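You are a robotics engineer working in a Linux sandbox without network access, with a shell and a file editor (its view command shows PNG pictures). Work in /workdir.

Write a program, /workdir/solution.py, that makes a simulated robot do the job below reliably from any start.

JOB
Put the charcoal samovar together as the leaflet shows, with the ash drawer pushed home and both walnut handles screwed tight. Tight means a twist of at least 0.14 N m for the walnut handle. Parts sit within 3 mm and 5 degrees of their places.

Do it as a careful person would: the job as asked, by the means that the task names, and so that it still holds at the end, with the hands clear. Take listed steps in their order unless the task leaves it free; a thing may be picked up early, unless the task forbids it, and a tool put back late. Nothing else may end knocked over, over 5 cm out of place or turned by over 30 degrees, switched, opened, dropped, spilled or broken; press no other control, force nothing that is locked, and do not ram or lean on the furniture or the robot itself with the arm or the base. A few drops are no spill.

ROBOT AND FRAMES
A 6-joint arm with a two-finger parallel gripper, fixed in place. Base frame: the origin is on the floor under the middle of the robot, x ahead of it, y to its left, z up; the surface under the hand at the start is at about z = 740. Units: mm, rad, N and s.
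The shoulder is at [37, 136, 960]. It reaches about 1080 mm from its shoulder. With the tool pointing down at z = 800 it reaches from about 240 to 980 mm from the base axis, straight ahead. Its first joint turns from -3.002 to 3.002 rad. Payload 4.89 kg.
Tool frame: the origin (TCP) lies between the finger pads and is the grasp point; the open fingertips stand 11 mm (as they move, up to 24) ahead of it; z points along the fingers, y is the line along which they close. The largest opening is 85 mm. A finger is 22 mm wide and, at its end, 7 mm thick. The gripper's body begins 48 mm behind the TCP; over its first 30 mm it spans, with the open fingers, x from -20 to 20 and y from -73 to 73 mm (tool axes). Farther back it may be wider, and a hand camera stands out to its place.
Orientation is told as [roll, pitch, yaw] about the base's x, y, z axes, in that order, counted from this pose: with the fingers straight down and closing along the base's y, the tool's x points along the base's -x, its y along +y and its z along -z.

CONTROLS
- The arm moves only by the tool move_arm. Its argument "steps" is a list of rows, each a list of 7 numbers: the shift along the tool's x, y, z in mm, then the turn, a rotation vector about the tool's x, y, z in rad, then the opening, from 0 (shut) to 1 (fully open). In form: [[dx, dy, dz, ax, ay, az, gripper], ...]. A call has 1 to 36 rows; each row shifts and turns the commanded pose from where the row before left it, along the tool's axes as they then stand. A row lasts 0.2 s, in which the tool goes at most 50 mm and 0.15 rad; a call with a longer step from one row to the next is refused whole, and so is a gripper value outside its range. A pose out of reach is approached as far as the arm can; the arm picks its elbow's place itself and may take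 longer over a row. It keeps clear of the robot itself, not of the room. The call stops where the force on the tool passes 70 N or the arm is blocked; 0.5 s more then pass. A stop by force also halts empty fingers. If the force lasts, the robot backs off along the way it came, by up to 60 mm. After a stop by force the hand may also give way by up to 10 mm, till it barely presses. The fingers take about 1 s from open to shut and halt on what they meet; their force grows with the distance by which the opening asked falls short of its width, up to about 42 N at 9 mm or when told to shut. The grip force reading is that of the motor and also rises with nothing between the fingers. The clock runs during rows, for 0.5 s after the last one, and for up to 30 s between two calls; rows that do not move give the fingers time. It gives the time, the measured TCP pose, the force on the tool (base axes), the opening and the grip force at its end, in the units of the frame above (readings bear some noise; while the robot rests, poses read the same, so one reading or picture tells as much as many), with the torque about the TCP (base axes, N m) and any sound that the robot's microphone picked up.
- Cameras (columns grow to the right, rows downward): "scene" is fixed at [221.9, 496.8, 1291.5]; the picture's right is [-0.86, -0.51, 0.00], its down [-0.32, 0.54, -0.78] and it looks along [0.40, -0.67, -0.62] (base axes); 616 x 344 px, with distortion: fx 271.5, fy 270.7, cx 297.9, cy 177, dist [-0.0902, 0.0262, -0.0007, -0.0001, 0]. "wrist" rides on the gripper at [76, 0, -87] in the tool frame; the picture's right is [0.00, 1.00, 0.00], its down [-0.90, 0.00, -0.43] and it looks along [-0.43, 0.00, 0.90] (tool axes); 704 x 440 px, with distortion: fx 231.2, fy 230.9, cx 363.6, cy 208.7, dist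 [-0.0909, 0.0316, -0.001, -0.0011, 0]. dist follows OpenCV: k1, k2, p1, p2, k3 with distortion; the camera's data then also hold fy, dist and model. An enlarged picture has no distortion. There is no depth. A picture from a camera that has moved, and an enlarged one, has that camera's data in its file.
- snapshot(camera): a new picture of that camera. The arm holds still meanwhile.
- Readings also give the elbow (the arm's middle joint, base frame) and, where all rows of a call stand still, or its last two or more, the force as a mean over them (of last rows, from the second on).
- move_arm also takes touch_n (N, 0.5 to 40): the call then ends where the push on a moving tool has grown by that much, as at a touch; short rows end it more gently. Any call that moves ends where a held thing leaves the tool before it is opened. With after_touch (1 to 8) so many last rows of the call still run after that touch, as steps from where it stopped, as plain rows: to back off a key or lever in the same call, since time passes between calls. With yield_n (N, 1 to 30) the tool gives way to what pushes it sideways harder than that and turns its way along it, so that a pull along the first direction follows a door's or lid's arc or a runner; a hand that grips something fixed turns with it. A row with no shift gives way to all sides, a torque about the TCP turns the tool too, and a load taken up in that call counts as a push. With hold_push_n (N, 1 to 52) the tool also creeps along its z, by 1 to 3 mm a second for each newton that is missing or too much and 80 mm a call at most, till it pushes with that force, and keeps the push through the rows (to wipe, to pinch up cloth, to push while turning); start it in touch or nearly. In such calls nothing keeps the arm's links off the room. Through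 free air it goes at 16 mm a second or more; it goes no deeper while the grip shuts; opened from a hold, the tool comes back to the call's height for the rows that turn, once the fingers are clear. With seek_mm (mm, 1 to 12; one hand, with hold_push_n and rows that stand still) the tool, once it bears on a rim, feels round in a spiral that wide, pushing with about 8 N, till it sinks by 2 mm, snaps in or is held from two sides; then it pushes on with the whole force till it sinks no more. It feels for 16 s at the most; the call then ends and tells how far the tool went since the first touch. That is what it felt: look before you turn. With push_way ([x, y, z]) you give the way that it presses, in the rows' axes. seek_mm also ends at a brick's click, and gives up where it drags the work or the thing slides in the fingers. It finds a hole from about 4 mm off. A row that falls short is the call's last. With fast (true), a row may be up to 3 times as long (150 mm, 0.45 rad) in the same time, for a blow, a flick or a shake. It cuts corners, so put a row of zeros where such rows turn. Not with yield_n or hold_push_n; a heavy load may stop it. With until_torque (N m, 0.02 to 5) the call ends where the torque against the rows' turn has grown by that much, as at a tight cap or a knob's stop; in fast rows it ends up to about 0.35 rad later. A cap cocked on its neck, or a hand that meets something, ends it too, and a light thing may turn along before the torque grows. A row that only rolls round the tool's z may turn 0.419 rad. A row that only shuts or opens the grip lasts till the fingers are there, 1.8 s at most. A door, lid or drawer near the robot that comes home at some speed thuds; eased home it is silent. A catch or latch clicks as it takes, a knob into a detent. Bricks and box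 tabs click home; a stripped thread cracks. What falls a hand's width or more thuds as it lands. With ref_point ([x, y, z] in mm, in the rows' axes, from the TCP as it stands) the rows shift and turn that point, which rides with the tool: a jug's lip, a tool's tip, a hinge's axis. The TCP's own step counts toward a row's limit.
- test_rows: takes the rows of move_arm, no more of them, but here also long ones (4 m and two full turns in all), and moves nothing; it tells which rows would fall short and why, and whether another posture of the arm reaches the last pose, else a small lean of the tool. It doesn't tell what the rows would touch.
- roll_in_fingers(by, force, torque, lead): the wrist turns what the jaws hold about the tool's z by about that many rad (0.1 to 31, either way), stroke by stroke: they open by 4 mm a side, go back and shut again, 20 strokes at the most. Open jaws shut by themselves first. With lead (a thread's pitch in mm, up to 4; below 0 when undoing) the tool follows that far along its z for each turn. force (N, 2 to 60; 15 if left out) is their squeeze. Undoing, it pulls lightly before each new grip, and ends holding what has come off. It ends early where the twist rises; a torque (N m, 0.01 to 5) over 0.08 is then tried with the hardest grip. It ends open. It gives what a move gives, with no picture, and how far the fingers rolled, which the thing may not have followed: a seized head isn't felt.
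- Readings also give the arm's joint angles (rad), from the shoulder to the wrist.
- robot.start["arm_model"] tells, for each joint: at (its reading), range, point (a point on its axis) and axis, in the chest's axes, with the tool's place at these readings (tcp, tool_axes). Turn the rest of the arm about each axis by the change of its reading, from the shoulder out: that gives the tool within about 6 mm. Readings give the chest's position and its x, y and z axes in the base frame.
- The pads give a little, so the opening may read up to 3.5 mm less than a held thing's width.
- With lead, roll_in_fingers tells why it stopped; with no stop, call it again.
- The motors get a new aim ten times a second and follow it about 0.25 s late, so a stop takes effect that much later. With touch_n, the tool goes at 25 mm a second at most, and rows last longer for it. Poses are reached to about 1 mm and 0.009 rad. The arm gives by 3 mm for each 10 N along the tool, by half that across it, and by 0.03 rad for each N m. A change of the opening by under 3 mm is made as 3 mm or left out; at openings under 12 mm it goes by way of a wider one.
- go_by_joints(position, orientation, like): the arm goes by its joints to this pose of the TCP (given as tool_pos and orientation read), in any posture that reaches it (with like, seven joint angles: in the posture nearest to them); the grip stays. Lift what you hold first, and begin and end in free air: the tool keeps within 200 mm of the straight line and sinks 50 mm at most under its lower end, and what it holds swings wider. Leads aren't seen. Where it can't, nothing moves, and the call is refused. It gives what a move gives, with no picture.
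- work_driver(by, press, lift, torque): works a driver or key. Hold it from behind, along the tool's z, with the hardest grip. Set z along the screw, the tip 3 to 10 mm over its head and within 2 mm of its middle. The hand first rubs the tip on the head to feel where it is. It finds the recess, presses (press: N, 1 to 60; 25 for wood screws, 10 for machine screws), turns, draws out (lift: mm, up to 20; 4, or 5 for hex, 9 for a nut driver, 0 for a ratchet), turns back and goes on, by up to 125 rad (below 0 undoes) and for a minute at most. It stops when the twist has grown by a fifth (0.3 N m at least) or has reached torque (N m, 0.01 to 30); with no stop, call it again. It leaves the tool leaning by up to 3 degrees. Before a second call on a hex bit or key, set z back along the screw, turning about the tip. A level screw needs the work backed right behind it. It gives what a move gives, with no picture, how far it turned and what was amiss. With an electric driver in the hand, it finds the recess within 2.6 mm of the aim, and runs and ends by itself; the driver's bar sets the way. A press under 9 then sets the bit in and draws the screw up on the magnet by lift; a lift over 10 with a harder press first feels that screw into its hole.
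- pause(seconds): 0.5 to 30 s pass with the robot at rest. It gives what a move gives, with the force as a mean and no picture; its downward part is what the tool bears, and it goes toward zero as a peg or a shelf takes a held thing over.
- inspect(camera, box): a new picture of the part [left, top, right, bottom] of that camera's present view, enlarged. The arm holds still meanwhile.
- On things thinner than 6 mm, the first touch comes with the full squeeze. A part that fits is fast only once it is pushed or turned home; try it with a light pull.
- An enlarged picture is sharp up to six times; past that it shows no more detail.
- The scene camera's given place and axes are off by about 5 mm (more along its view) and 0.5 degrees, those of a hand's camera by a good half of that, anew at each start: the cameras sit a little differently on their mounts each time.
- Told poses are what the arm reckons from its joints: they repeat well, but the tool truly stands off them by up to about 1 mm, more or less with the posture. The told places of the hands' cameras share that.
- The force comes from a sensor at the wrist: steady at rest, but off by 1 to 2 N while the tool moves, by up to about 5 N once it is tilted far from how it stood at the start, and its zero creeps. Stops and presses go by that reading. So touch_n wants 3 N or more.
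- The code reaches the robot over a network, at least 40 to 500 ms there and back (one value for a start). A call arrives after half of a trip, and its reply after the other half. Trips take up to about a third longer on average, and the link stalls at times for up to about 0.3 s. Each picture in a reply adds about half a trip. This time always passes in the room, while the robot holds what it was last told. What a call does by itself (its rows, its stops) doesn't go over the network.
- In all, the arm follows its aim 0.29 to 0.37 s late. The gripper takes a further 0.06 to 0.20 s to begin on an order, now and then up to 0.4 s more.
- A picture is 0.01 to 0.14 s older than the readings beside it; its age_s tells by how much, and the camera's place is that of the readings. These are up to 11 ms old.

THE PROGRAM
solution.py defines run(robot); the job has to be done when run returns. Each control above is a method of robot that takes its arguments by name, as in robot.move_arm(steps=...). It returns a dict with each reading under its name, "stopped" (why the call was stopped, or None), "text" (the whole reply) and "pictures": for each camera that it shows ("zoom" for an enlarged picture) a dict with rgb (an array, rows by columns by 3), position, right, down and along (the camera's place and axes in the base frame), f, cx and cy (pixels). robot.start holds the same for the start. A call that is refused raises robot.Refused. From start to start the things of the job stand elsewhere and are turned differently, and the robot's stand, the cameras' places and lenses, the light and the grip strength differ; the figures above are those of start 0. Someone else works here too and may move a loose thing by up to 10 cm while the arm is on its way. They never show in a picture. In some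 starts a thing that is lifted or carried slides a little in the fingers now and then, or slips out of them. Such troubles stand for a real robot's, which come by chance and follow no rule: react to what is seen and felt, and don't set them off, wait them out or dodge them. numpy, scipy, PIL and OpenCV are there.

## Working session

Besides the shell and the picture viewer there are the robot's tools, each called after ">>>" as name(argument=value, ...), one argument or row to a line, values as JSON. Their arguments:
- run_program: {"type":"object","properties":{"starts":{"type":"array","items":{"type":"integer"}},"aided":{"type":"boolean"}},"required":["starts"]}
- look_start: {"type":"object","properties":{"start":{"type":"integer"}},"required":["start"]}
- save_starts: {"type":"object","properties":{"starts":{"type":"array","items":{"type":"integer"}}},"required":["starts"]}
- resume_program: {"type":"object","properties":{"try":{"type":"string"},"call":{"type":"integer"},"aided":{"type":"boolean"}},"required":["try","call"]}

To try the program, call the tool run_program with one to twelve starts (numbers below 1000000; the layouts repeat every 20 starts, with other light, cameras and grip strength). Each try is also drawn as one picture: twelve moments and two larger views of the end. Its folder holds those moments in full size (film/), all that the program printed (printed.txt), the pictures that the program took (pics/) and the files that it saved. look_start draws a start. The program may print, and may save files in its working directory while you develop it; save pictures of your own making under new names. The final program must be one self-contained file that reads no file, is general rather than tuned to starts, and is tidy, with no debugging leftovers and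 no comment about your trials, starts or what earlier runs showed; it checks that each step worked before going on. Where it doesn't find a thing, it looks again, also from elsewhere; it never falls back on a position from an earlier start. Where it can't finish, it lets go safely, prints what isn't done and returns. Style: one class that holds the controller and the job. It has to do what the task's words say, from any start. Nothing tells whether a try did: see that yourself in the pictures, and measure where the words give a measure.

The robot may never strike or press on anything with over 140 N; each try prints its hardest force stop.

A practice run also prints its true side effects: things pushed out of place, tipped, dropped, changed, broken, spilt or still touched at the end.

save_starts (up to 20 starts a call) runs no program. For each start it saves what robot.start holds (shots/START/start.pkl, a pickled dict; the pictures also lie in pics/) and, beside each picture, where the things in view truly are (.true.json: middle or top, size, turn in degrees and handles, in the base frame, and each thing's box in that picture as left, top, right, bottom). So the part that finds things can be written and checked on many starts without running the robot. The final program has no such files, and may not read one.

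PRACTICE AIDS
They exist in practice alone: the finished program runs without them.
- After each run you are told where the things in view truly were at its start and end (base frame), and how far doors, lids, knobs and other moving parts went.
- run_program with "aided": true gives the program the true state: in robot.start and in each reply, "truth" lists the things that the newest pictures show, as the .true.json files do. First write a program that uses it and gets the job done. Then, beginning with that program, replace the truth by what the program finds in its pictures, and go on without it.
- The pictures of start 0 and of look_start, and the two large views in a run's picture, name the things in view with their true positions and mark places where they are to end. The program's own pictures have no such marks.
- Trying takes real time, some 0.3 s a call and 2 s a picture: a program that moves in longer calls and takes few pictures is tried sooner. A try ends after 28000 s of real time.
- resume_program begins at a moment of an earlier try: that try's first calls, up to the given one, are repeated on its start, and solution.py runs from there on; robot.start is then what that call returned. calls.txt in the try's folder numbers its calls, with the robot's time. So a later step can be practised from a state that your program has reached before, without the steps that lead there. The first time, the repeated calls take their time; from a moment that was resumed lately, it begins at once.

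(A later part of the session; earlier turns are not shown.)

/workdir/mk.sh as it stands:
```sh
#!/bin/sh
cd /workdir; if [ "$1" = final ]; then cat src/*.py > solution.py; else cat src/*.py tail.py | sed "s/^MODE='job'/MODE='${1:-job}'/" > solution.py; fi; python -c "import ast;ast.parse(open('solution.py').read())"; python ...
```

```bash
cd /workdir && cat src/e_see.py tail.py
```

```text
    # ----- looking -----------------------------------------------------------------------------

    def picture(self, points):
        """An enlarged picture from the hand's camera that takes in the given points."""
        lens = self.lens
        rays = apply(inv(self.tool @ self.mount), points)
        rays = (rays / rays[:, 2:].clip(1)).clip((-1.7, -1.1, 1), (1.7, 1.1, 1))
        matrix = np.array([[lens['f'], 0, lens['cx']], [0, lens['f'], lens['cy']], [0, 0, 1]])
        uv = cv2.projectPoints(rays, np.zeros(3), np.zeros(3), matrix,
                               np.array(lens.get('dist', np.zeros(5)), float))[0][:, 0]
        size = np.array(lens['rgb'].shape[1::-1])
        low, high = uv.min(0).clip(0, size), uv.max(0).clip(0, size)
        half = size / 2 * np.max((high - low + 8) / size).clip(0.2, 1)
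        middle = np.clip((low + high) / 2, half, size - half)
        frame = np.r_[middle - half, middle + half].round().astype(int).tolist()
        picture = self.robot.inspect(camera='wrist', box=frame)['pictures']['zoom']
        if self.gains is None:
            self.gains = colour_gains(picture['rgb'])
        hand = SimpleNamespace(kind='hand', state='known', pose=self.tool,
                               model=hand_of(int(round(self.reading['finger_gap']))).in_view)
        screens = [hand] + [thing for thing in self.solids()
                            if thing.state != 'missing' and thing.kind != 'tray']
        return make_view(picture, camera_of(picture) @ self.mount_error, self.gains, screens)

    def look_at(self, point, distance, radius, yaw=0.0, lean=-0.3, aside=0.0):
        """A picture of the surroundings of a point, taken clear of the fingers."""
        ray = np.array([-0.17, 0, 0.985])
        top_at = self.height_map(self.table + TALLEST, self.held)
        for turn, more in product((yaw, 0), (0, -0.25, 0.25, -0.5)):
            T = (pose(point + (0, aside, 0)) @ pointing(turn, lean + more)
                 @ pose(-distance * ray - self.mount[:3, 3]))
            points = apply(T, self.moving_points())
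            back = -T[:3, :3] @ ray
            T = pose(back / back[2] * max(np.max(top_at(points) + 21 - points[:, 2]), 0)) @ T
            if self.joints_for(T) is not None:
                if not self.held:
                    self.opening = OPEN
                self.travel(T)
                return self.picture(point + lathe([(radius, 0)], sides=12)[0] @ T[:3, :3].T)
        raise RuntimeError('a place cannot be looked at')

    def search(self, views, things, tilt_sets):
        """Look for those of the things that are missing in the last picture.

        What is found there must be borne out by the other pictures that show its place."""
        colours = [unclaimed(view) for view in views]

        def sights(trial):
            fits = [(view, maps, judge(view, trial, maps)) for view, maps in zip(views, colours)]
            return [fit for fit in fits if fit[2].shown > 0.6] if fits[-1][2].shown > 0.6 else []

        found = []
        for kind in sorted({thing.kind for thing in things if thing.state == 'missing'}):
            poses = [thing.pose for thing in things
                     if thing.kind == kind and thing.state == 'missing' and thing.pose is not None]
            for tilts in tilt_sets:
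                poses += candidates(views[-1], colours[-1], kind, tilts, self.floor_at)
            for trial in (new_thing(kind, P) for P in poses):
                trial.views = [view for view, _, _ in sights(trial)]
                if trial.views:
                    self.measure(trial)
                    evidence = sum(slide(view, maps, trial.model, trial.pose,
                                         screen_triangles(view), 0)[0]
                                   for view, maps in zip(views, colours))
                    found.append((evidence * (1.1 if self.stands(trial) else 1), trial))
        for _, trial in sorted(found, key=lambda entry: -entry[0]):
            apart = [(999 if thing.pose is None else norm(middle_of(thing) - middle_of(trial)),
                      thing) for thing in things if thing.kind == trial.kind]
            missing = [entry for entry in apart if entry[1].state == 'missing']
            taken = any(gap < thing.model.radius and thing.state != 'missing'
                        for gap, thing in apart)
            if missing and not taken and agrees([fit for _, _, fit in sights(trial)]):
                thing = min(missing, key=lambda entry: entry[0])[1]
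                thing.pose, thing.state = tidied(trial.kind, trial.pose), 'loose'
                thing.views = trial.views
                if thing.kind != 'tray':
                    for view in views:
                        view.screens.append(thing)
                    colours = [unclaimed(view) for view in views]

    def stands(self, thing):
        floor = self.table if thing.kind in ('samovar', 'tray') else self.floor_at(thing.pose[:3, 3])
        return tilt_of(thing.pose) < 0.08 and abs(thing.pose[2, 3] - floor) < 4

    def measure(self, thing):
        """Refine a loose thing's pose from its pictures, and let it rest on its floor."""
        if not self.stands(thing):
            thing.pose = refit(thing, thing.views, LYING, (4, 2, 1.2, 1))
        if self.stands(thing):
            thing.pose = thing.pose @ swing(UP, thing.pose[2, :3])
        if thing.kind in ('samovar', 'tray'):
            thing.pose = pose((0, 0, self.table - thing.pose[2, 3])) @ thing.pose
        else:
            over = self.height_over_floor(apply(thing.pose, thing.model.corners))
            thing.pose = pose((0, 0, -over if -5 < over < 4 else 0)) @ thing.pose
        thing.pose = refit(thing, thing.views[-1:], STANDING, (4, 2, 1.2, 1))

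    def review(self, views, wanted=None):
        """Bring the places of the loose parts up to date with the last of the pictures."""
        view = views[-1]
        for part in self.parts:
            least = 0.25 if part.kind == wanted else 0.7
            if part.state != 'loose' or judge(view, part, view.colours).shown < least:
                continue
            before = part.pose
            part.views = part.views[-1:] + [view]
            self.measure(part)
            if not agrees([judge(view, part, view.colours)]):
                part.pose, part.state, part.views = before, 'missing', []
                for other in views:
                    other.screens = [thing for thing in other.screens if thing is not part]
        if len(views) > 1:
            self.search(views, [part for part in self.parts if part.kind == wanted], FALLEN)
        self.search(views, self.parts, RESTING)

    def find(self, kind):
        """A loose part of that kind, just seen and known from two sides."""
        def likeliest():
            return min((part for part in self.parts if part.kind == kind and part.state != 'seated'),
                       key=lambda part: (part.state != 'loose',
                                         9 if part.pose is None else tilt_of(part.pose)))

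        part = likeliest()
        place = middle_of(self.samovar if part.pose is None else part)
        spots = [np.array([x, y, self.table]) for x in (420, 600, 780)
                 for y in (-520, -260, 0, 260, 520)]
        spots = [place] * 4 + sorted(spots, key=lambda spot: norm(spot - place))
        sides = cycle(((0, -0.3), (0.9, -0.3), (-0.9, -0.3), (0, 0.1)))
        views = []
        for side in islice(sides, 30):
            if part.state != 'loose' and not spots:
                break
            try:
                view = (self.look_at(middle_of(part), 270, 105, *side) if part.state == 'loose'
                        else self.look_at(spots.pop(0), 350, 170, *side))
            except RuntimeError as trouble:
                print(f'Looking for the {kind}: {trouble}.')
                continue
            views = views[-1:] + [view]
            self.review(views, kind)
            part = likeliest()
            if part.state == 'loose' and len(part.views) > 1 and part.views[-1] is view:
                return part
        raise LookupError(f'the {kind} is nowhere to be seen')

    def shift_samovar(self, P):
        """Take a new pose for the samovar; what sits on it goes along."""
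        for part in self.parts:
            if part.state == 'seated':
                part.pose = P @ inv(self.samovar.pose) @ part.pose
        self.samovar.pose = P

    def find_samovar(self, centre, others=()):
        """Look over the table from high up till the samovar, and the other things, are seen."""
        before, self.samovar.state = self.samovar.pose, 'missing'
        things = [self.samovar, *others]
        for dx, dy in ((0, 0), (-70, -300), (-70, 300), (130, 0), (130, -300), (130, 300),
                       (-170, 0)):
            try:
                view = self.look_at(np.r_[centre[:2] + (dx, dy), self.table], 500, 280, lean=0)
            except RuntimeError as trouble:
                print(f'Looking for the samovar: {trouble}.')
                continue
            view.screens = [thing for thing in view.screens if thing.state != 'seated']
            self.search([view], things, RESTING[:1])
            if all(thing.state != 'missing' for thing in things):
                break
        if self.samovar.state == 'missing':
            raise LookupError('the samovar is nowhere to be seen')
        if before is not None:
            found, self.samovar.pose = self.samovar.pose, before
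            self.shift_samovar(found)

    def calibrate(self):
        """Find how the camera truly sits on the hand, from views of the samovar all round."""
        samovar = self.samovar
        views = [self.look_at(middle_of(samovar), distance, 135, *side)
                 for distance, *side in ((260, 0, 0, -220), (250, -1.3, -0.3), (230, 0, -0.9),
                                         (250, 1.3, -0.3), (260, 0, 0, 220))]
        start = samovar.pose

        def placed(x):
            return start @ pose(x[6:9], (0, 0, x[9]))

        def placing(x):
            return [inv(view.camera @ pose(x[:3], x[3:6]) @ pose(play[:3], play[3:])) @ placed(x)
                    for view, play in zip(views, x[10:].reshape(-1, 6))]

        spreads = ([3] * 3 + [0.006] * 3 + [10, 10, 0.6, 0.05]
                   + ([0.3] * 3 + [0.0006] * 3) * len(views))
        x = adjust([(view, samovar.model, screen_triangles(view, samovar)) for view in views],
                   placing, spreads, (16, 8, 4, 2, 1.5, 1, 1, 1), 700)
        samovar.pose, error = placed(x), pose(x[:3], x[3:6])
        for view in views:
            view.camera = view.camera @ error
        if min(judge(view, samovar, view.colours).edges for view in views) < 0.5:
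            return False
        self.mount_error = self.mount_error @ error
        self.table = samovar.pose[2, 3]
        return True

    def survey(self):
        """Find the samovar, the trays and the parts on them."""
        for _ in range(3):
            self.find_samovar(np.array([610.0, 0.0]), self.trays)
            if self.calibrate():
                break
        else:
            raise LookupError('the samovar cannot be made out')
        for tray in sorted((tray for tray in self.trays if tray.pose is not None),
                           key=lambda tray: -tray.pose[1, 3]):
            views = [self.look_at(middle_of(tray), 380, 185, yaw) for yaw in (0.6, -0.6)]
            tray.state = 'missing'
            self.search(views, [tray], RESTING[:1])
            self.search(views, self.parts, RESTING)
            self.search(views[::-1], self.parts, RESTING)


# ===== development only =====
import pickle, time, traceback
MODE='job'
_KIND={'charcoal samovar':'samovar','slate fittings tray':'tray','slate samovar tray':'tray','enamel teapot':'teapot','enamel teapot lid':'teapot lid'}
_log=open('log.txt','w',buffering=1); _print=print
def print(*a):
    _print(*a,file=_log)
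    if str(a[0])[:4] in ('Once','Stop','Not ','The ','END ','Look','Trac'): _print(*a)
def _f(v): return np.round(np.asarray(v,float),1).tolist()
class Spy:
    def __init__(s,robot): s.r=robot; s.start=robot.start; s.Refused=robot.Refused; s.n=0; s.truth=robot.start.get('truth'); s.before=None; s.clock=0
    def __getattr__(s,name):
        def call(**k):
            if s.before and name!='inspect': s.before()
            r=getattr(s.r,name)(**k); s.n+=1
            s.clock=r.get('clock',s.clock)
            if r.get('truth'): s.truth=r['truth']
            if name!='inspect':
                print(f"   #{s.n} t{s.clock:.0f} {name} n{len(k.get('steps',[]))} { {a:b for a,b in k.items() if a!='steps'} or ''} {r['tool_pos']} {r['orientation']} F{r['contact_force']} gap {r['finger_gap']} {r.get('fingers rolled','')} {str(r['stopped'] or '')[:70]} {[l for l in r['text'].splitlines() if 'sound' in l.lower() or 'hear' in l.lower()] or ''}")
            return r
        return call
_judge=judge
class Dev(SamovarBuilder):
    def __init__(s,robot):
        super().__init__(Spy(robot)); s.last=None; s.np=0; s.robot.before=s.dump
    def picture(s,points):
        s.dump(); v=super().picture(points); s.last=v; v.mount_error=s.mount_error; s.np+=1; s.t0=time.process_time()
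        print(f'   #{s.robot.n} picture {s.np} f={v.focal:.0f}')
        pickle.dump(dict(image=v.image.astype(np.float16),camera=v.camera,focal=v.focal,centre=v.centre,tool=s.tool,gap=s.reading['finger_gap'],table=s.table,truth=s.robot.truth,
            things=[(t.kind,t.state,t.pose) for t in s.solids()],grip=s.grip and vars(s.grip)),open(f'v{s.np:03d}.pkl','wb'))
        return v
    def dump(s):
        v,s.last=s.last,None
        if v is None: return
        im=np.ascontiguousarray(v.image.clip(0,255).astype(np.uint8)); txt=[]
        for t in s.solids():
            if t.state=='missing': continue
            _,uv,_,_=outline(v,t.model,inv(v.camera)@t.pose,screen_triangles(v,t),500)
            for u in uv: cv2.circle(im,(int(u[0]*16),int(u[1]*16)),10,{'loose':(0,255,0),'held':(255,0,255),'seated':(0,255,255)}[t.state],-1,cv2.LINE_AA,4)
            j=judge(v,t,v.colours)
            if j.shown>0.08: txt.append(f'{t.kind[-6:]}:{t.state[0]} s{j.shown:.2f} e{j.edges:.2f} c{j.colours:.2f} {s.err(t)}')
        print(f'      cpu {time.process_time()-s.t0:.1f} | '+' | '.join(txt))
        im=np.ascontiguousarray(im[::-1,::-1,::-1]); cv2.putText(im,str(s.np),(8,24),0,0.8,(255,255,255),2); cv2.imwrite(f'o{s.np:03d}.jpg',im)
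    def err(s,t):
        c=[x for x in s.robot.truth or [] if _KIND.get(x['name'],x['name'])==t.kind]
        if not c: return ''
        m=middle_of(t)
        x=min(c,key=lambda x:norm(m-x['centre']))
        return f"d{_f(m-x['centre'])} t{np.degrees(tilt_of(t.pose)):.0f}/{x['tilt']}"
    def pick(s,part,grip):
        print(f'PICK {part.kind} {_f(part.pose[:3,3])} tilt {tilt_of(part.pose):.2f} cost {grip.cost:.2f} open {grip.opening} {course_of(part.pose@grip.tool)[3:].round(2)} -> {course_of(grip.goal@grip.tool)[3:].round(2)}')
        super().pick(part,grip)
    def measure_in_hand(s,view):
        a=s.in_hand; super().measure_in_hand(view); p=apply(a,s.held.model.middle)
        print('      in hand shift',_f(apply(s.in_hand,s.held.model.middle)-p),'turn',turn_of(s.in_hand@inv(a)).round(3))
    def check_samovar(s,view,least):
        a=s.samovar.pose; r=super().check_samovar(view,least); print('      samovar',r,_f(s.samovar.pose[:3,3]-a[:3,3]),turn_of(s.samovar.pose@inv(a))[2].round(4)); return r
    def push_home(s,step,left):
        r=super().push_home(step,left); print('      push_home',r,'off seat',_f(s.held.pose[:3,3]-s.seat_of(step)[:3,3])); return r
    def sits(s,part,step):
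        r=super().sits(part,step); seat=s.samovar.pose@step.seat
        if s.off_seat(part,step)[0]<30: print('SEATED',r,part.kind,'off',_f(part.pose[:3,3]-seat[:3,3]),turn_of(inv(nearest_alike(part.kind,seat,part.pose))@part.pose).round(3))
        return r
    def take_reply(s,reply,aim=None):
        if aim is not None and not reply['stopped'] and norm(aim[:3,3]-reply['tool_pos'])>2: print('      LAG',_f(reply['tool_pos']-aim[:3,3]),reply['text'][-200:].replace('\n',' / ') if norm(aim[:3,3]-reply['tool_pos'])>5 else '')
        super().take_reply(reply,aim)
    def calibrate(s):
        r=super().calibrate(); print('CALIB',r,_f(s.samovar.pose[:3,3]),_f(s.mount_error[:3,3]),turn_of(s.mount_error).round(4)); return r
def run(robot):
    d=Dev(robot)
    try: d.survey() if MODE=='survey' else d.run()
    except Exception: print(traceback.format_exc())
    d.dump(); print('END clock',d.robot.clock,'cpu',time.process_time())
```

```bash
cd /workdir && cat src/f_do.py
```

```text
    # ----- choosing grips ----------------------------------------------------------------------

    def rater(self, part):
        """A function that rates a pose of the hand round a part: low is good, inf won't do."""
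        others = self.obstacles(part)
        top_at = self.height_map(self.table, part)

        def rate(grip, T, offsets=()):
            for gap in (grip.width, grip.opening):
                if self.height_over_floor(apply(T, hand_of(gap).whole.corners)) < 1.2:
                    return np.inf
            near = others[norm(others - apply(T, (0, 0, -60)), axis=1) < 190]
            near = near[norm(apply(inv(T), near) * (0.8, 1, 0.5) - (16, 0, -35), axis=1) < 125]
            room = 99
            poses = [(grip.opening, T), (grip.width, T), (grip.opening, T @ pose((0, 0, -25))),
                     (grip.opening, T @ BACK)] + [(grip.width, pose(d) @ T) for d in offsets]
            for gap, at in poses:
                room = min(room, hand_clearance(gap, at, near))
                if room < 1.5:
                    return np.inf
            for at in (T @ BACK, pose((0, 0, 70)) @ T, T):
                joints = self.joints_for(at)
                if joints is None:
                    return np.inf
            wrist = self.wrist_points(joints)
            if np.min(wrist[:, 2] - top_at(wrist)) < 5:
                return np.inf
            return 3 * max(1 - room / 10, 0) ** 2

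        return rate

    def choose_grip(self, part, grips, rate_goal):
        """The best grip that suits both the part's place and a goal that rate_goal offers."""
        rate = self.rater(part)
        best, lowest = None, np.inf
        for grip in sorted(grips, key=lambda grip: grip.cost):
            if grip.cost >= lowest - 0.25:
                break
            cost = grip.cost + rate(grip, part.pose @ grip.tool)
            if cost >= lowest or hand_clearance(grip.width + 5, grip.tool, part.model.cloud) < 0:
                continue
            room = hand_clearance(grip.opening, grip.tool, part.model.cloud)
            if room < 2.5:
                continue
            more, grip.goal = rate_goal(grip, rate)
            cost += more + 3 * max(1 - room / 10, 0) ** 2
            if cost < lowest:
                best, lowest = grip, cost
        return best

    @staticmethod
    def best_goal(grip, rate, goals, offsets=()):
        """Of (cost, pose) goals for a part, the one that is best with the hand counted in."""
        goals = [(cost + 0.5 * abs(course_of(P @ grip.tool)[3]), P) for cost, P in goals]
        best = (np.inf, None)
        for cost, P in sorted(goals, key=lambda goal: goal[0]):
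            if cost >= best[0]:
                break
            best = min(best, (cost + rate(grip, P @ grip.tool, offsets), P), key=lambda g: g[0])
        return best

    def grip_for_seat(self, part, step):
        """A grip with which the part can go straight to its seat, or None."""
        seat = self.samovar.pose @ step.seat
        goals = [(0, P) for P in alike_poses(part.kind, seat)]
        offsets = step.way_in @ seat[:3, :3].T
        return self.choose_grip(part, grips_for(part, SITES[part.kind][:1], step.leans),
                                lambda grip, rate: self.best_goal(grip, rate, goals, offsets))

    def free_spots(self, part):
        """The roomiest places on the trays for a part, as (cost, point)."""
        here = middle_of(part)
        grid = np.array([(x, y, 4) for x, y in product(range(-90, 91, 15), repeat=2)])
        spots = np.concatenate([apply(tray.pose, grid) for tray in self.trays
                                if tray.pose is not None] + [[here]])
        room = cKDTree(self.obstacles(part)[:, :2]).query(spots[:, :2])[0] - part.model.radius
        costs = np.maximum(1 - room / 45, 0) ** 2 + norm(spots[:, :2] - here[:2], axis=1) / 500
        chosen = []
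        for k in np.argsort(costs):
            if len(chosen) < 3 and all(norm(spots[k] - spot) > 50 for _, spot in chosen):
                chosen.append((costs[k], spots[k]))
        return chosen

    def rested_at(self, part, turn, spot):
        """A part's pose when it is turned so and just touches the floor at a spot."""
        corners = apply(turn, part.model.corners)
        middle = apply(turn, part.model.middle)
        return pose((*(spot[:2] - middle[:2]), self.floor_at(spot) - corners[:, 2].min())) @ turn

    def grip_for_turning(self, part, step):
        """A grip that brings a part nearer to standing free, or the key to lying flat."""
        spots = self.free_spots(part)
        others = cKDTree(self.obstacles(part))
        axis = UP
        if part.kind == 'tap key':
            axis = np.array([np.copysign(1, part.pose[2, 0]), 0, 0])
        tilt = angle_between(part.pose[:3, :3] @ axis, UP)
        rights_itself = part.kind not in ('fire pipe', 'walnut handle')
        aims = [0] + [0.7] * int(rights_itself and tilt > 1) + [PI / 2] * int(tilt > 1.8) + [tilt]

        def unhandy(P):
            """How far a part is turned from the way in which it is best taken up again."""
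            if tilt_of(P) > 0.1:
                return abs(np.arctan2(P[1, 2], -P[0, 2]))
            seat = self.samovar.pose @ step.seat
            return 0 if part.kind in ROUND else angle_between(P[:3, 0], seat[:3, 0])

        def has_room(P):
            points = apply(P, part.model.corners[::3])
            return np.isinf(others.query(points, distance_upper_bound=7)[0]).all()

        def rate_goal(grip, rate):
            level = pointing(0) @ inv(grip.tool)
            level[:3, 3] = 0
            now = angle_between(level[:3, :3] @ axis, UP)
            turn = swing(level[:3, :3] @ axis, UP, 1 - aim / max(now, 1e-6)) @ level
            goals = [(cost + drop / 8 + unhandy(spin(yaw) @ turn),
                      pose((0, 0, drop)) @ self.rested_at(part, spin(yaw) @ turn, spot))
                     for (cost, spot), yaw, drop in
                     product(spots, np.arange(8) * PI / 4, (0, 8, 16) if aim else (0,))]
            return self.best_goal(grip, rate, [(cost, P) for cost, P in goals if has_room(P)])

        for aim in aims:
            grips = grips_for(part, SITES[part.kind][::-1], (-PI, 0, PI), lean_cost=0)
            for grip in grips:
                tilt_after = abs(angle_between(-grip.tool[:3, 2], axis) - aim)
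                grip.cost += (PI - tilt_of(part.pose @ grip.tool)) ** 2
                grip.cost += tilt_after ** 2 if tilt_after < FLATTEST else np.inf
            grip = self.choose_grip(part, grips, rate_goal)
            if grip:
                return grip
        raise RuntimeError(f'there is no room to grip the {part.kind}')

    # ----- handling parts ----------------------------------------------------------------------

    def picture_of(self, part, margin):
        """A picture of a part and its surroundings from where the hand is."""
        return self.picture(middle_of(part) + (part.model.radius + margin) * SIX_WAYS)

    def pick(self, part, grip):
        """Look once more from close by, and take the part."""
        planned = part.pose
        self.opening = grip.opening
        self.travel(planned @ grip.tool @ BACK)
        self.review([self.picture_of(part, 25)], part.kind)
        if part.state != 'loose':
            raise RuntimeError(f'the {part.kind} is no longer there')
        part.pose = nearest_alike(part.kind, part.pose, planned)
        T = part.pose @ grip.tool
        change = inv(planned @ grip.tool) @ T
        if norm(change[:3, 3]) > 10 or norm(turn_of(change)) > 0.25:
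            raise RuntimeError(f'the {part.kind} lies otherwise than it seemed')
        T[2, 3] += max(1.2 - self.height_over_floor(apply(T, hand_of(grip.width).whole.corners)), 0)
        self.move([T @ BACK, T @ pose((0, 0, -35))], pace=10)
        self.move([T], pace=5, touch=6)
        if norm(self.tool[:3, 3] - T[:3, 3]) < 3:
            self.set_opening(0)
        if not -4 < self.reading['finger_gap'] - grip.width < 3:
            self.set_opening(grip.opening)
            self.move([self.aim @ BACK], pace=8)
            raise RuntimeError(f'the fingers missed the {part.kind}')
        if part.kind == 'tap key' and self.stands(part):
            self.holder.pose, self.holder.state = part.pose, 'loose'
        self.in_hand = inv(self.tool) @ part.pose
        self.in_hand[1, 3] -= apply(self.in_hand, grip.point)[1]
        self.held, self.grip, part.state = part, grip, 'held'

    def measure_in_hand(self, view):
        """See how the held part sits in the fingers, where it may have slid or swung."""
        part, tool = self.held, self.tool
        expected = part.pose
        spreads = (1.5, 0.3, 1.0, 0.01, 0.05, 0.06 if part.kind == 'teapot' else 0.01)

        def fitted(start):
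            part.pose = start
            part.pose = refit(part, [view], spreads, (4, 2, 1, 0.7, 0.7), tool)
            return judge(view, part, view.colours).edges, part.pose

        edges, best = fitted(expected)
        if edges < 0.62:
            pivot, screens = apply(expected, self.grip.point), screen_triangles(view, part)
            trials = [pose(tool[:3, 2] * slid) @ about(pivot, pose(turn=tool[:3, 1] * swung))
                      @ expected for slid, swung in product((0, 5, 10), np.arange(-5, 6) * 0.1)]
            other = fitted(max(
                trials, key=lambda P: slide(view, view.colours, part.model, P, screens, 2)[0]))
            if other[0] > edges + 0.04:
                edges, best = other
        part.pose = best if edges > 0.35 else expected
        self.in_hand = inv(tool) @ part.pose
        if edges <= 0.35:
            raise RuntimeError(f'the {part.kind} sits askew in the fingers')

    def tool_for(self, goal):
        """The tool pose that brings the held part to a goal."""
        return nearest_alike(self.held.kind, goal, self.held.pose) @ inv(self.in_hand)

    def release(self):
        """Open the fingers and draw the hand straight back."""
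        part, self.held = self.held, None
        part.state, part.views = 'loose', []
        self.set_opening(self.grip.opening)
        self.move([self.aim @ BACK] * 3, pace=8)

    def set_down(self, goal):
        """Put the held part down on a free place."""
        above = pose((0, 0, 22))
        self.travel(above @ goal @ inv(self.in_hand))
        self.measure_in_hand(self.picture(apply(self.held.pose, self.held.model.corners)))
        T = self.tool_for(goal)
        self.move([above @ T], pace=8)
        self.move([pose((0, 0, -4)) @ T], pace=3, touch=4)
        self.release()

    def give_up_hold(self):
        """After a mishap: put down what is still in the fingers, or note where it fell."""
        part = self.held
        if part is None:
            return
        turn = pose(-part.pose[:3, 3]) @ part.pose
        if tilt_of(turn) < 0.6:
            turn = swing(turn[:3, 2], UP) @ turn
        try:
            self.move([self.aim] * 3)
            self.move([pose((0, 0, 25)) @ self.aim], pace=5, touch=10)
            T = self.rested_at(part, turn, self.free_spots(part)[0][1]) @ inv(self.in_hand)
            self.travel(pose((0, 0, 25)) @ T)
            self.move([pose((0, 0, -10)) @ T], pace=4, touch=4)
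            self.release()
        except RuntimeError:
            self.held = None
            self.set_opening(self.grip.opening)
            part.pose, part.state = self.rested_at(part, turn, middle_of(part)), 'missing'

    def seat_of(self, step):
        """Where a part belongs, going by the part that it sits on."""
        seat = self.samovar.pose @ step.seat
        for below in self.parts:
            if below.kind == step.sits_on and below.state == 'seated':
                level = (seat[2, 3] - below.pose[2, 3]) / below.pose[2, 2]
                seat[:2, 3] = apply(below.pose, (0, 0, level))[:2]
        return seat

    def off_seat(self, part, step):
        """How far a part is from its place, as a shift and a turn."""
        off = inv(nearest_alike(part.kind, self.samovar.pose @ step.seat, part.pose)) @ part.pose
        return norm(off[:3, 3]), norm(turn_of(off))

    def check_samovar(self, view, least_shift):
        """Refine the samovar's pose from a picture; tells whether it is where it should be."""
        samovar, before = self.samovar, self.samovar.pose
        samovar.pose = refit(samovar, [view], (3, 3, 0.2, 0.001, 0.001, 0.02), (5, 2, 1.2, 1, 1))
        fit = judge(view, samovar, view.colours)
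        found, samovar.pose = samovar.pose, before
        if fit.shown > 0.1 and fit.edges < 0.45:
            return False
        if fit.shown > 0.1 and norm(found[:3, 3] - before[:3, 3]) >= least_shift:
            self.shift_samovar(found)
        return True

    def line_up(self, step):
        """Hold the part before its seat, true to what the camera shows of both."""
        part = self.held
        for _ in range(4):
            seat = self.seat_of(step)
            view = self.picture(np.r_[apply(part.pose, part.model.corners),
                                      seat[:3, 3] + SIX_WAYS * (70, 70, 0)])
            self.measure_in_hand(view)
            if not self.check_samovar(view, 1.3 if step.sits_on else 0):
                return False
            T = pose(seat[:3, :3] @ step.way_in[-1]) @ self.tool_for(self.seat_of(step))
            change = inv(self.tool) @ T
            self.feel_way([self.aim @ change] * 2)
            if norm(change[:3, 3]) < 3 and norm(turn_of(change)) < 0.04:
                break
        return True

    def push_home(self, step, depth_left):
        """Push the held part in till depth_left remains, feeling round where it catches."""
        seat = self.seat_of(step)
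        way = -seat[:3, :3] @ step.way_in[-1] / norm(step.way_in[-1])
        idle = np.array(self.reading['contact_force'])

        def across(vector):
            return vector - way * (vector @ way)

        def short():
            return (seat[:3, 3] - self.held.pose[:3, 3]) @ way - depth_left

        for push in (5, 10, 10):
            self.move([pose(way * (max(short(), 0) + 5)) @ self.aim], pace=3, touch=push)
            if short() < 1.5 and (push > 5 or depth_left):
                return True
            aside = across(self.reading['contact_force'] - idle)
            if short() >= 1.5 and norm(aside) > 1.5:
                self.move([pose(aside / norm(aside) * 0.6) @ self.aim])
        rows = [[0, 0, 0, 0, 0, 0, 0]] * 4
        self.take_reply(self.robot.move_arm(steps=rows, hold_push_n=10, seek_mm=4,
                                            push_way=(self.tool[:3, :3].T @ way).tolist()))
        self.move([pose(way * (short() + 4)) @ self.aim], pace=3, touch=5)
        return short() < 2.5

    def screw_tight(self):
        """Turn the held handle down its stud till it takes the twist."""
        part, self.held = self.held, None
        for _ in range(6):
            self.take_reply(self.robot.roll_in_fingers(by=31, force=15, torque=TIGHT, lead=1.0))
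            if self.reading['stopped']:
                break
        part.tight = 'rose to the torque' in str(self.reading['stopped'])
        self.held, self.grip.opening = part, self.reading['finger_gap']

    def put_on(self, step):
        """Carry the held part to its seat, fit it, let go and look how it sits."""
        part = self.held
        screwed = part.kind == 'walnut handle'
        goal = inv(self.samovar.pose) @ self.grip.goal
        begun = self.off_seat(part, step)[0] < norm(step.way_in[-1]) - 5
        for _ in range(3):
            way = [self.samovar.pose @ pose(offset) @ goal @ inv(self.in_hand)
                   for offset in step.way_in @ step.seat[:3, :3].T]
            if not begun:
                self.travel(way[0])
                self.feel_way(way[1:] + way[-1:])
                if not self.line_up(step):
                    self.move(way[::-1], pace=8)
                    self.find_samovar(self.samovar.pose[:3, 3])
                    continue
            if screwed and (norm(self.in_hand[:2, 3]) > 2 or tilt_of(self.in_hand) < PI - 0.05):
                raise RuntimeError('the handle does not sit on the axis of the hand')
            if self.push_home(step, STUD_TOUCH if screwed else 0):
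                break
            self.move(way[::-1], pace=4, touch=20)
            begun = False
        else:
            raise RuntimeError(f'the {part.kind} does not go in')
        if screwed:
            self.screw_tight()
        self.release()
        view = self.picture_of(part, 50)
        self.check_samovar(view, 1.3)
        part.pose = nearest_alike(part.kind, self.seat_of(step), part.pose)
        part.pose = refit(part, [view], (2, 2, 1, 0.02, 0.02, 0.05), (4, 2, 1.2, 1, 1))
        return agrees([judge(view, part, view.colours)])

    # ----- the job -----------------------------------------------------------------------------

    def sits(self, part, step):
        shift, turn = self.off_seat(part, step)
        return shift < 2.8 and turn < 0.08 and (part.tight or part.kind != 'walnut handle')

    def try_step(self, step):
        """Fit a part, or turn it where it cannot be taken as it lies. Gives it once it sits."""
        part = self.find(step.kind)
        if self.sits(part, step):
            return part
        grip = self.grip_for_seat(part, step)
        if grip:
            self.pick(part, grip)
            return part if self.put_on(step) and self.sits(part, step) else None
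        grip = self.grip_for_turning(part, step)
        self.pick(part, grip)
        self.set_down(grip.goal)
        return None

    def do_step(self, step):
        for _ in range(10):
            try:
                step.part = self.try_step(step)
            except (RuntimeError, self.robot.Refused) as trouble:
                print(f'Once more: {trouble}.')
                self.give_up_hold()
            if step.part:
                step.part.state = 'seated'
                return
        raise LookupError(f'the {step.kind} could not be fitted')

    def run(self):
        try:
            self.survey()
            for step in self.steps:
                self.do_step(step)
            self.look_at(middle_of(self.samovar) + (0, 0, 70), 380, 190, 0.4, -0.75)
        except (LookupError, RuntimeError, self.robot.Refused) as trouble:
            print(f'Stopped: {trouble}.')
            self.give_up_hold()
        left = [step.kind for step in self.steps if step.part is None]
        print('Not done: ' + ', '.join(left) + '.' if left else 'The samovar is put together.')


def run(robot):
    SamovarBuilder(robot).run()
```

```bash
cd /workdir && ./mk.sh && grep -n "^MODE" solution.py
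```

```text
1565:MODE='job'
```

>>> run_program(
  starts=[0,1,3,8],
  aided=true,
)

```text
start 0: the program ran to its end; ended at 1562 s after 267 calls; force stops 0; side effects: none; picture: runs/014_start0/film.png
truly, at the start (base frame, mm): ash drawer middle [418.0, -296.0, 756.0], turned -95.0 degrees; drip bowl middle [405.0, 360.0, 758.0], turned -91.0 degrees; fire pipe middle [571.0, -385.0, 811.0], turned -95.0 degrees; tank lid middle [534.0, 321.0, 765.0], turned -91.0 degrees; pierced crown middle [582.0, -235.0, 761.0], turned -95.0 degrees; enamel teapot middle [417.0, 222.0, 778.0], turned -91.0 degrees; enamel teapot lid middle [548.0, 188.0, 759.0], turned -91.0 degrees; tap key middle [490.0, -388.0, 772.0], turned -95.0 degrees; walnut handle middle [504.0, -224.0, 766.0], turned 85.0 degrees; walnut handle middle [468.0, -275.0, 757.0], turned -83.0 degrees; slate samovar tray middle [489.0, 274.0, 747.0], turned -91.0 degrees; charcoal samovar middle [651.0, -20.0, 815.0], turned -90.0 degrees
truly, at the end (base frame, mm): ash drawer middle [664.0, -50.0, 764.0], turned -135.0 degrees; drip bowl middle [567.0, -20.0, 766.0], turned -120.0 degrees; fire pipe middle [571.0, -385.0, 811.0], turned -95.0 degrees; tank lid middle [534.0, 321.0, 765.0], turned -91.0 degrees; pierced crown middle [582.0, -235.0, 761.0], turned -95.0 degrees; enamel teapot middle [417.0, 222.0, 778.0], turned -91.0 degrees; enamel teapot lid middle [548.0, 188.0, 759.0], turned -91.0 degrees; tap key middle [597.0, -20.0, 843.0], turned -90.0 degrees; walnut handle middle [694.0, -127.0, 880.0], turned 137.0 degrees; walnut handle middle [693.0, 89.0, 880.0], turned -28.0 degrees; slate fittings tray middle [498.0, -303.0, 752.0], turned -95.0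 degrees; orange napkin middle [769.0, -517.0, 758.0], its own corners [[777.0, -498.0, 741.0], [871.0, -543.0, 741.0], [681.0, -507.0, 780.0], [633.0, -503.0, 741.0]], 22% lying open; samovar leaflet middle [942.0, -253.0, 873.0], turned -77.0 degrees; charcoal samovar middle [651.0, -20.0, 815.0], turned -90.0 degrees
Once more: the walnut handle lies otherwise than it seemed.
Looking for the fire pipe: the arm fell short.
Looking for the fire pipe: the arm fell short.
Once more: there is no room to grip the fire pipe.
Once more: there is no room to grip the fire pipe.
Once more: there is no room to grip the fire pipe.
Once more: there is no room to grip the fire pipe.
Once more: the fingers missed the fire pipe.
Once more: the fingers missed the fire pipe.
Once more: the fingers missed the fire pipe.
Once more: the fingers missed the fire pipe.
Once more: the fingers missed the fire pipe.
Once more: the fingers missed the fire pipe.
Stopped: the fire pipe could not be fitted.
Not done: fire pipe, tank lid, pierced crown, teapot, teapot lid.
END clock 1561.9 cpu 624.76423518

start 1: the program ran to its end; ended at 614 s after 141 calls; force stops 0; side effects: none; picture: runs/014_start1/film.png
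truly, at the start (base frame, mm): ash drawer middle [370.0, -259.0, 756.0], turned -90.0 degrees; drip bowl middle [360.0, 399.0, 758.0], turned -90.0 degrees; fire pipe middle [530.0, -335.0, 811.0], turned -90.0 degrees; tank lid middle [489.0, 362.0, 765.0], turned -90.0 degrees; pierced crown middle [528.0, -185.0, 761.0], turned -90.0 degrees; enamel teapot middle [372.0, 262.0, 778.0], turned -90.0 degrees; enamel teapot lid middle [504.0, 229.0, 759.0], turned -90.0 degrees; tap key middle [450.0, -345.0, 772.0], turned -90.0 degrees; walnut handle middle [450.0, -180.0, 766.0], turned 90.0 degrees; walnut handle middle [419.0, -250.0, 757.0], turned -168.0 degrees; slate samovar tray middle [444.0, 314.0, 747.0], turned -90.0 degrees; charcoal samovar middle [601.0, 30.0, 815.0], turned -90.0 degrees
truly, at the end (base frame, mm): ash drawer middle [528.0, -260.0, 761.0], turned -144.0 degrees; drip bowl middle [360.0, 399.0, 758.0], turned -90.0 degrees; fire pipe middle [530.0, -335.0, 811.0], turned -90.0 degrees; tank lid middle [489.0, 362.0, 765.0], turned -90.0 degrees; pierced crown middle [527.0, -185.0, 761.0], turned -86.0 degrees; enamel teapot middle [372.0, 262.0, 778.0], turned -90.0 degrees; enamel teapot lid middle [504.0, 229.0, 759.0], turned -90.0 degrees; tap key middle [450.0, -345.0, 772.0], turned -90.0 degrees; walnut handle middle [450.0, -180.0, 766.0], turned 90.0 degrees; walnut handle middle [420.0, -253.0, 757.0], turned -78.0 degrees; slate fittings tray middle [450.0, -260.0, 752.0], turned -90.0 degrees; charcoal samovar middle [601.0, 30.0, 815.0], turned -90.0 degrees; orange napkin middle [719.0, -467.0, 758.0], its own corners [[727.0, -448.0, 741.0], [821.0, -493.0, 741.0], [631.0, -457.0, 780.0], [583.0, -453.0, 741.0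]], 22% lying open; samovar leaflet middle [918.0, -235.0, 873.0], turned -100.0 degrees
Once more: something is in the way.
Once more: the ash drawer lies otherwise than it seemed.
Once more: the ash drawer lies otherwise than it seemed.
Once more: something is in the way.
Once more: the fingers missed the ash drawer.
Once more: the fingers missed the ash drawer.
Once more: the fingers missed the ash drawer.
Once more: the fingers missed the ash drawer.
Once more: the fingers missed the ash drawer.
Once more: the fingers missed the ash drawer.
Stopped: the ash drawer could not be fitted.
Not done: ash drawer, drip bowl, tap key, walnut handle, walnut handle, fire pipe, tank lid, pierced crown, teapot, teapot lid.
END clock 613.7 cpu 313.827283816

start 3: the program ran to its end; ended at 1386 s after 411 calls; force stops 0; side effects: none; picture: runs/014_start3/film.png
truly, at the start (base frame, mm): ash drawer middle [520.0, -409.0, 756.0], turned -90.0 degrees; drip bowl middle [521.0, 270.0, 758.0], turned -93.0 degrees; fire pipe middle [680.0, -485.0, 811.0], turned -90.0 degrees; tank lid middle [648.0, 226.0, 765.0], turned -93.0 degrees; pierced crown middle [684.0, -397.0, 761.0], turned -178.0 degrees; enamel teapot middle [526.0, 132.0, 778.0], turned -93.0 degrees; enamel teapot lid middle [656.0, 92.0, 759.0], turned -93.0 degrees; tap key middle [600.0, -495.0, 772.0], turned -90.0 degrees; walnut handle middle [600.0, -330.0, 766.0], turned 90.0 degrees; walnut handle middle [568.0, -385.0, 757.0], turned -77.0 degrees; charcoal samovar middle [751.0, -120.0, 815.0], turned -90.0 degrees; slate samovar tray middle [601.0, 181.0, 747.0], turned -93.0 degrees
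truly, at the end (base frame, mm): ash drawer middle [764.0, -150.0, 764.0], turned -135.0 degrees; drip bowl middle [667.0, -120.0, 766.0], turned -127.0 degrees; tank lid middle [792.0, -120.0, 905.0], turned -98.0 degrees; pierced crown middle [790.0, -119.0, 943.0], turned -172.0 degrees; enamel teapot middle [789.0, -118.0, 987.0], turned -89.0 degrees; enamel teapot lid middle [656.0, 92.0, 759.0], turned -93.0 degrees; tap key middle [698.0, -120.0, 843.0], turned -90.0 degrees; walnut handle middle [793.0, -228.0, 880.0], turned 140.0 degrees; walnut handle middle [793.0, -12.0, 880.0], turned -25.0 degrees; charcoal samovar middle [751.0, -120.0, 815.0], turned -90.0 degrees; samovar leaflet middle [1097.0, -316.0, 873.0], turned -94.0 degrees
Once more: the drip bowl slipped.
Stopped: the teapot could not be fitted.
Not done: teapot, teapot lid.
END clock 1385.8 cpu 224.839688898

start 8: the program ran to its end; ended at 1164 s after 256 calls; force stops 0; side effects: none; picture: runs/014_start8/film.png
truly, at the start (base frame, mm): ash drawer middle [414.0, -405.0, 756.0], turned -92.0 degrees; drip bowl middle [413.0, 246.0, 758.0], turned -90.0 degrees; fire pipe middle [571.0, -486.0, 811.0], turned -92.0 degrees; tank lid middle [542.0, 210.0, 765.0], turned -90.0 degrees; pierced crown middle [574.0, -336.0, 761.0], turned -92.0 degrees; enamel teapot middle [427.0, 109.0, 778.0], turned -90.0 degrees; enamel teapot lid middle [559.0, 77.0, 759.0], turned -90.0 degrees; tap key middle [491.0, -493.0, 772.0], turned -92.0 degrees; walnut handle middle [497.0, -329.0, 766.0], turned 88.0 degrees; walnut handle middle [553.0, -406.0, 757.0], turned 108.0 degrees; charcoal samovar middle [651.0, -120.0, 815.0], turned -90.0 degrees; slate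 samovar tray middle [498.0, 162.0, 747.0], turned -90.0 degrees
truly, at the end (base frame, mm): drip bowl middle [566.0, -120.0, 766.0], turned -108.0 degrees; fire pipe middle [692.0, -119.0, 869.0], turned -93.0 degrees; tank lid middle [692.0, -119.0, 905.0], turned -87.0 degrees; pierced crown middle [574.0, -336.0, 761.0], turned -92.0 degrees; enamel teapot middle [427.0, 109.0, 778.0], turned -90.0 degrees; enamel teapot lid middle [559.0, 77.0, 759.0], turned -90.0 degrees; tap key middle [597.0, -119.0, 843.0], turned -90.0 degrees; walnut handle middle [693.0, -228.0, 880.0], turned 137.0 degrees; walnut handle middle [693.0, -12.0, 880.0], turned -56.0 degrees; orange napkin middle [769.0, -617.0, 758.0], its own corners [[778.0, -598.0, 741.0], [872.0, -642.0, 741.0], [682.0, -607.0, 780.0], [633.0, -603.0, 741.0]], 22% lying open; samovar leaflet middle [997.0, -400.0, 873.0], turned -92.0 degrees; slate fittings tray middle [494.0, -408.0, 752.0], turned -92.0 degrees
truly, parts that move: iron heat dial turns from 0 (shut) to 270 (open) degrees: 0 at the start, 0 to 0 on the way, 0 at the end
Once more: the pierced crown is no longer there.
Once more: something is in the way.
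Once more: the pierced crown is no longer there.
Once more: the pierced crown lies otherwise than it seemed.
Looking for the pierced crown: a place cannot be looked at.
Looking for the pierced crown: a place cannot be looked at.
Looking for the pierced crown: a place cannot be looked at.
Looking for the pierced crown: a place cannot be looked at.
Looking for the pierced crown: a place cannot be looked at.
Looking for the pierced crown: a place cannot be looked at.
Looking for the pierced crown: a place cannot be looked at.
Looking for the pierced crown: a place cannot be looked at.
Looking for the pierced crown: a place cannot be looked at.
Looking for the pierced crown: a place cannot be looked at.
Looking for the pierced crown: a place cannot be looked at.
Looking for the pierced crown: a place cannot be looked at.
Looking for the pierced crown: a place cannot be looked at.
Looking for the pierced crown: a place cannot be looked at.
Looking for the pierced crown: a place cannot be looked at.
Looking for the pierced crown: a place cannot be looked at.
Looking for the pierced crown: a place cannot be looked at.
Looking for the pierced crown: a place cannot be looked at.
Looking for the pierced crown: a place cannot be looked at.
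Looking for the pierced crown: a place cannot be looked at.
Looking for the pierced crown: a place cannot be looked at.
Looking for the pierced crown: a place cannot be looked at.
Looking for the pierced crown: a place cannot be looked at.
Looking for the pierced crown: a place cannot be looked at.
Looking for the pierced crown: a place cannot be looked at.
Looking for the pierced crown: a place cannot be looked at.
Looking for the pierced crown: a place cannot be looked at.
Looking for the pierced crown: a place cannot be looked at.
Looking for the pierced crown: a place cannot be looked at.
Looking for the pierced crown: a place cannot be looked at.
Stopped: the pierced crown is nowhere to be seen.
Not done: pierced crown, teapot, teapot lid.
END clock 1163.6 cpu 293.56033293
```

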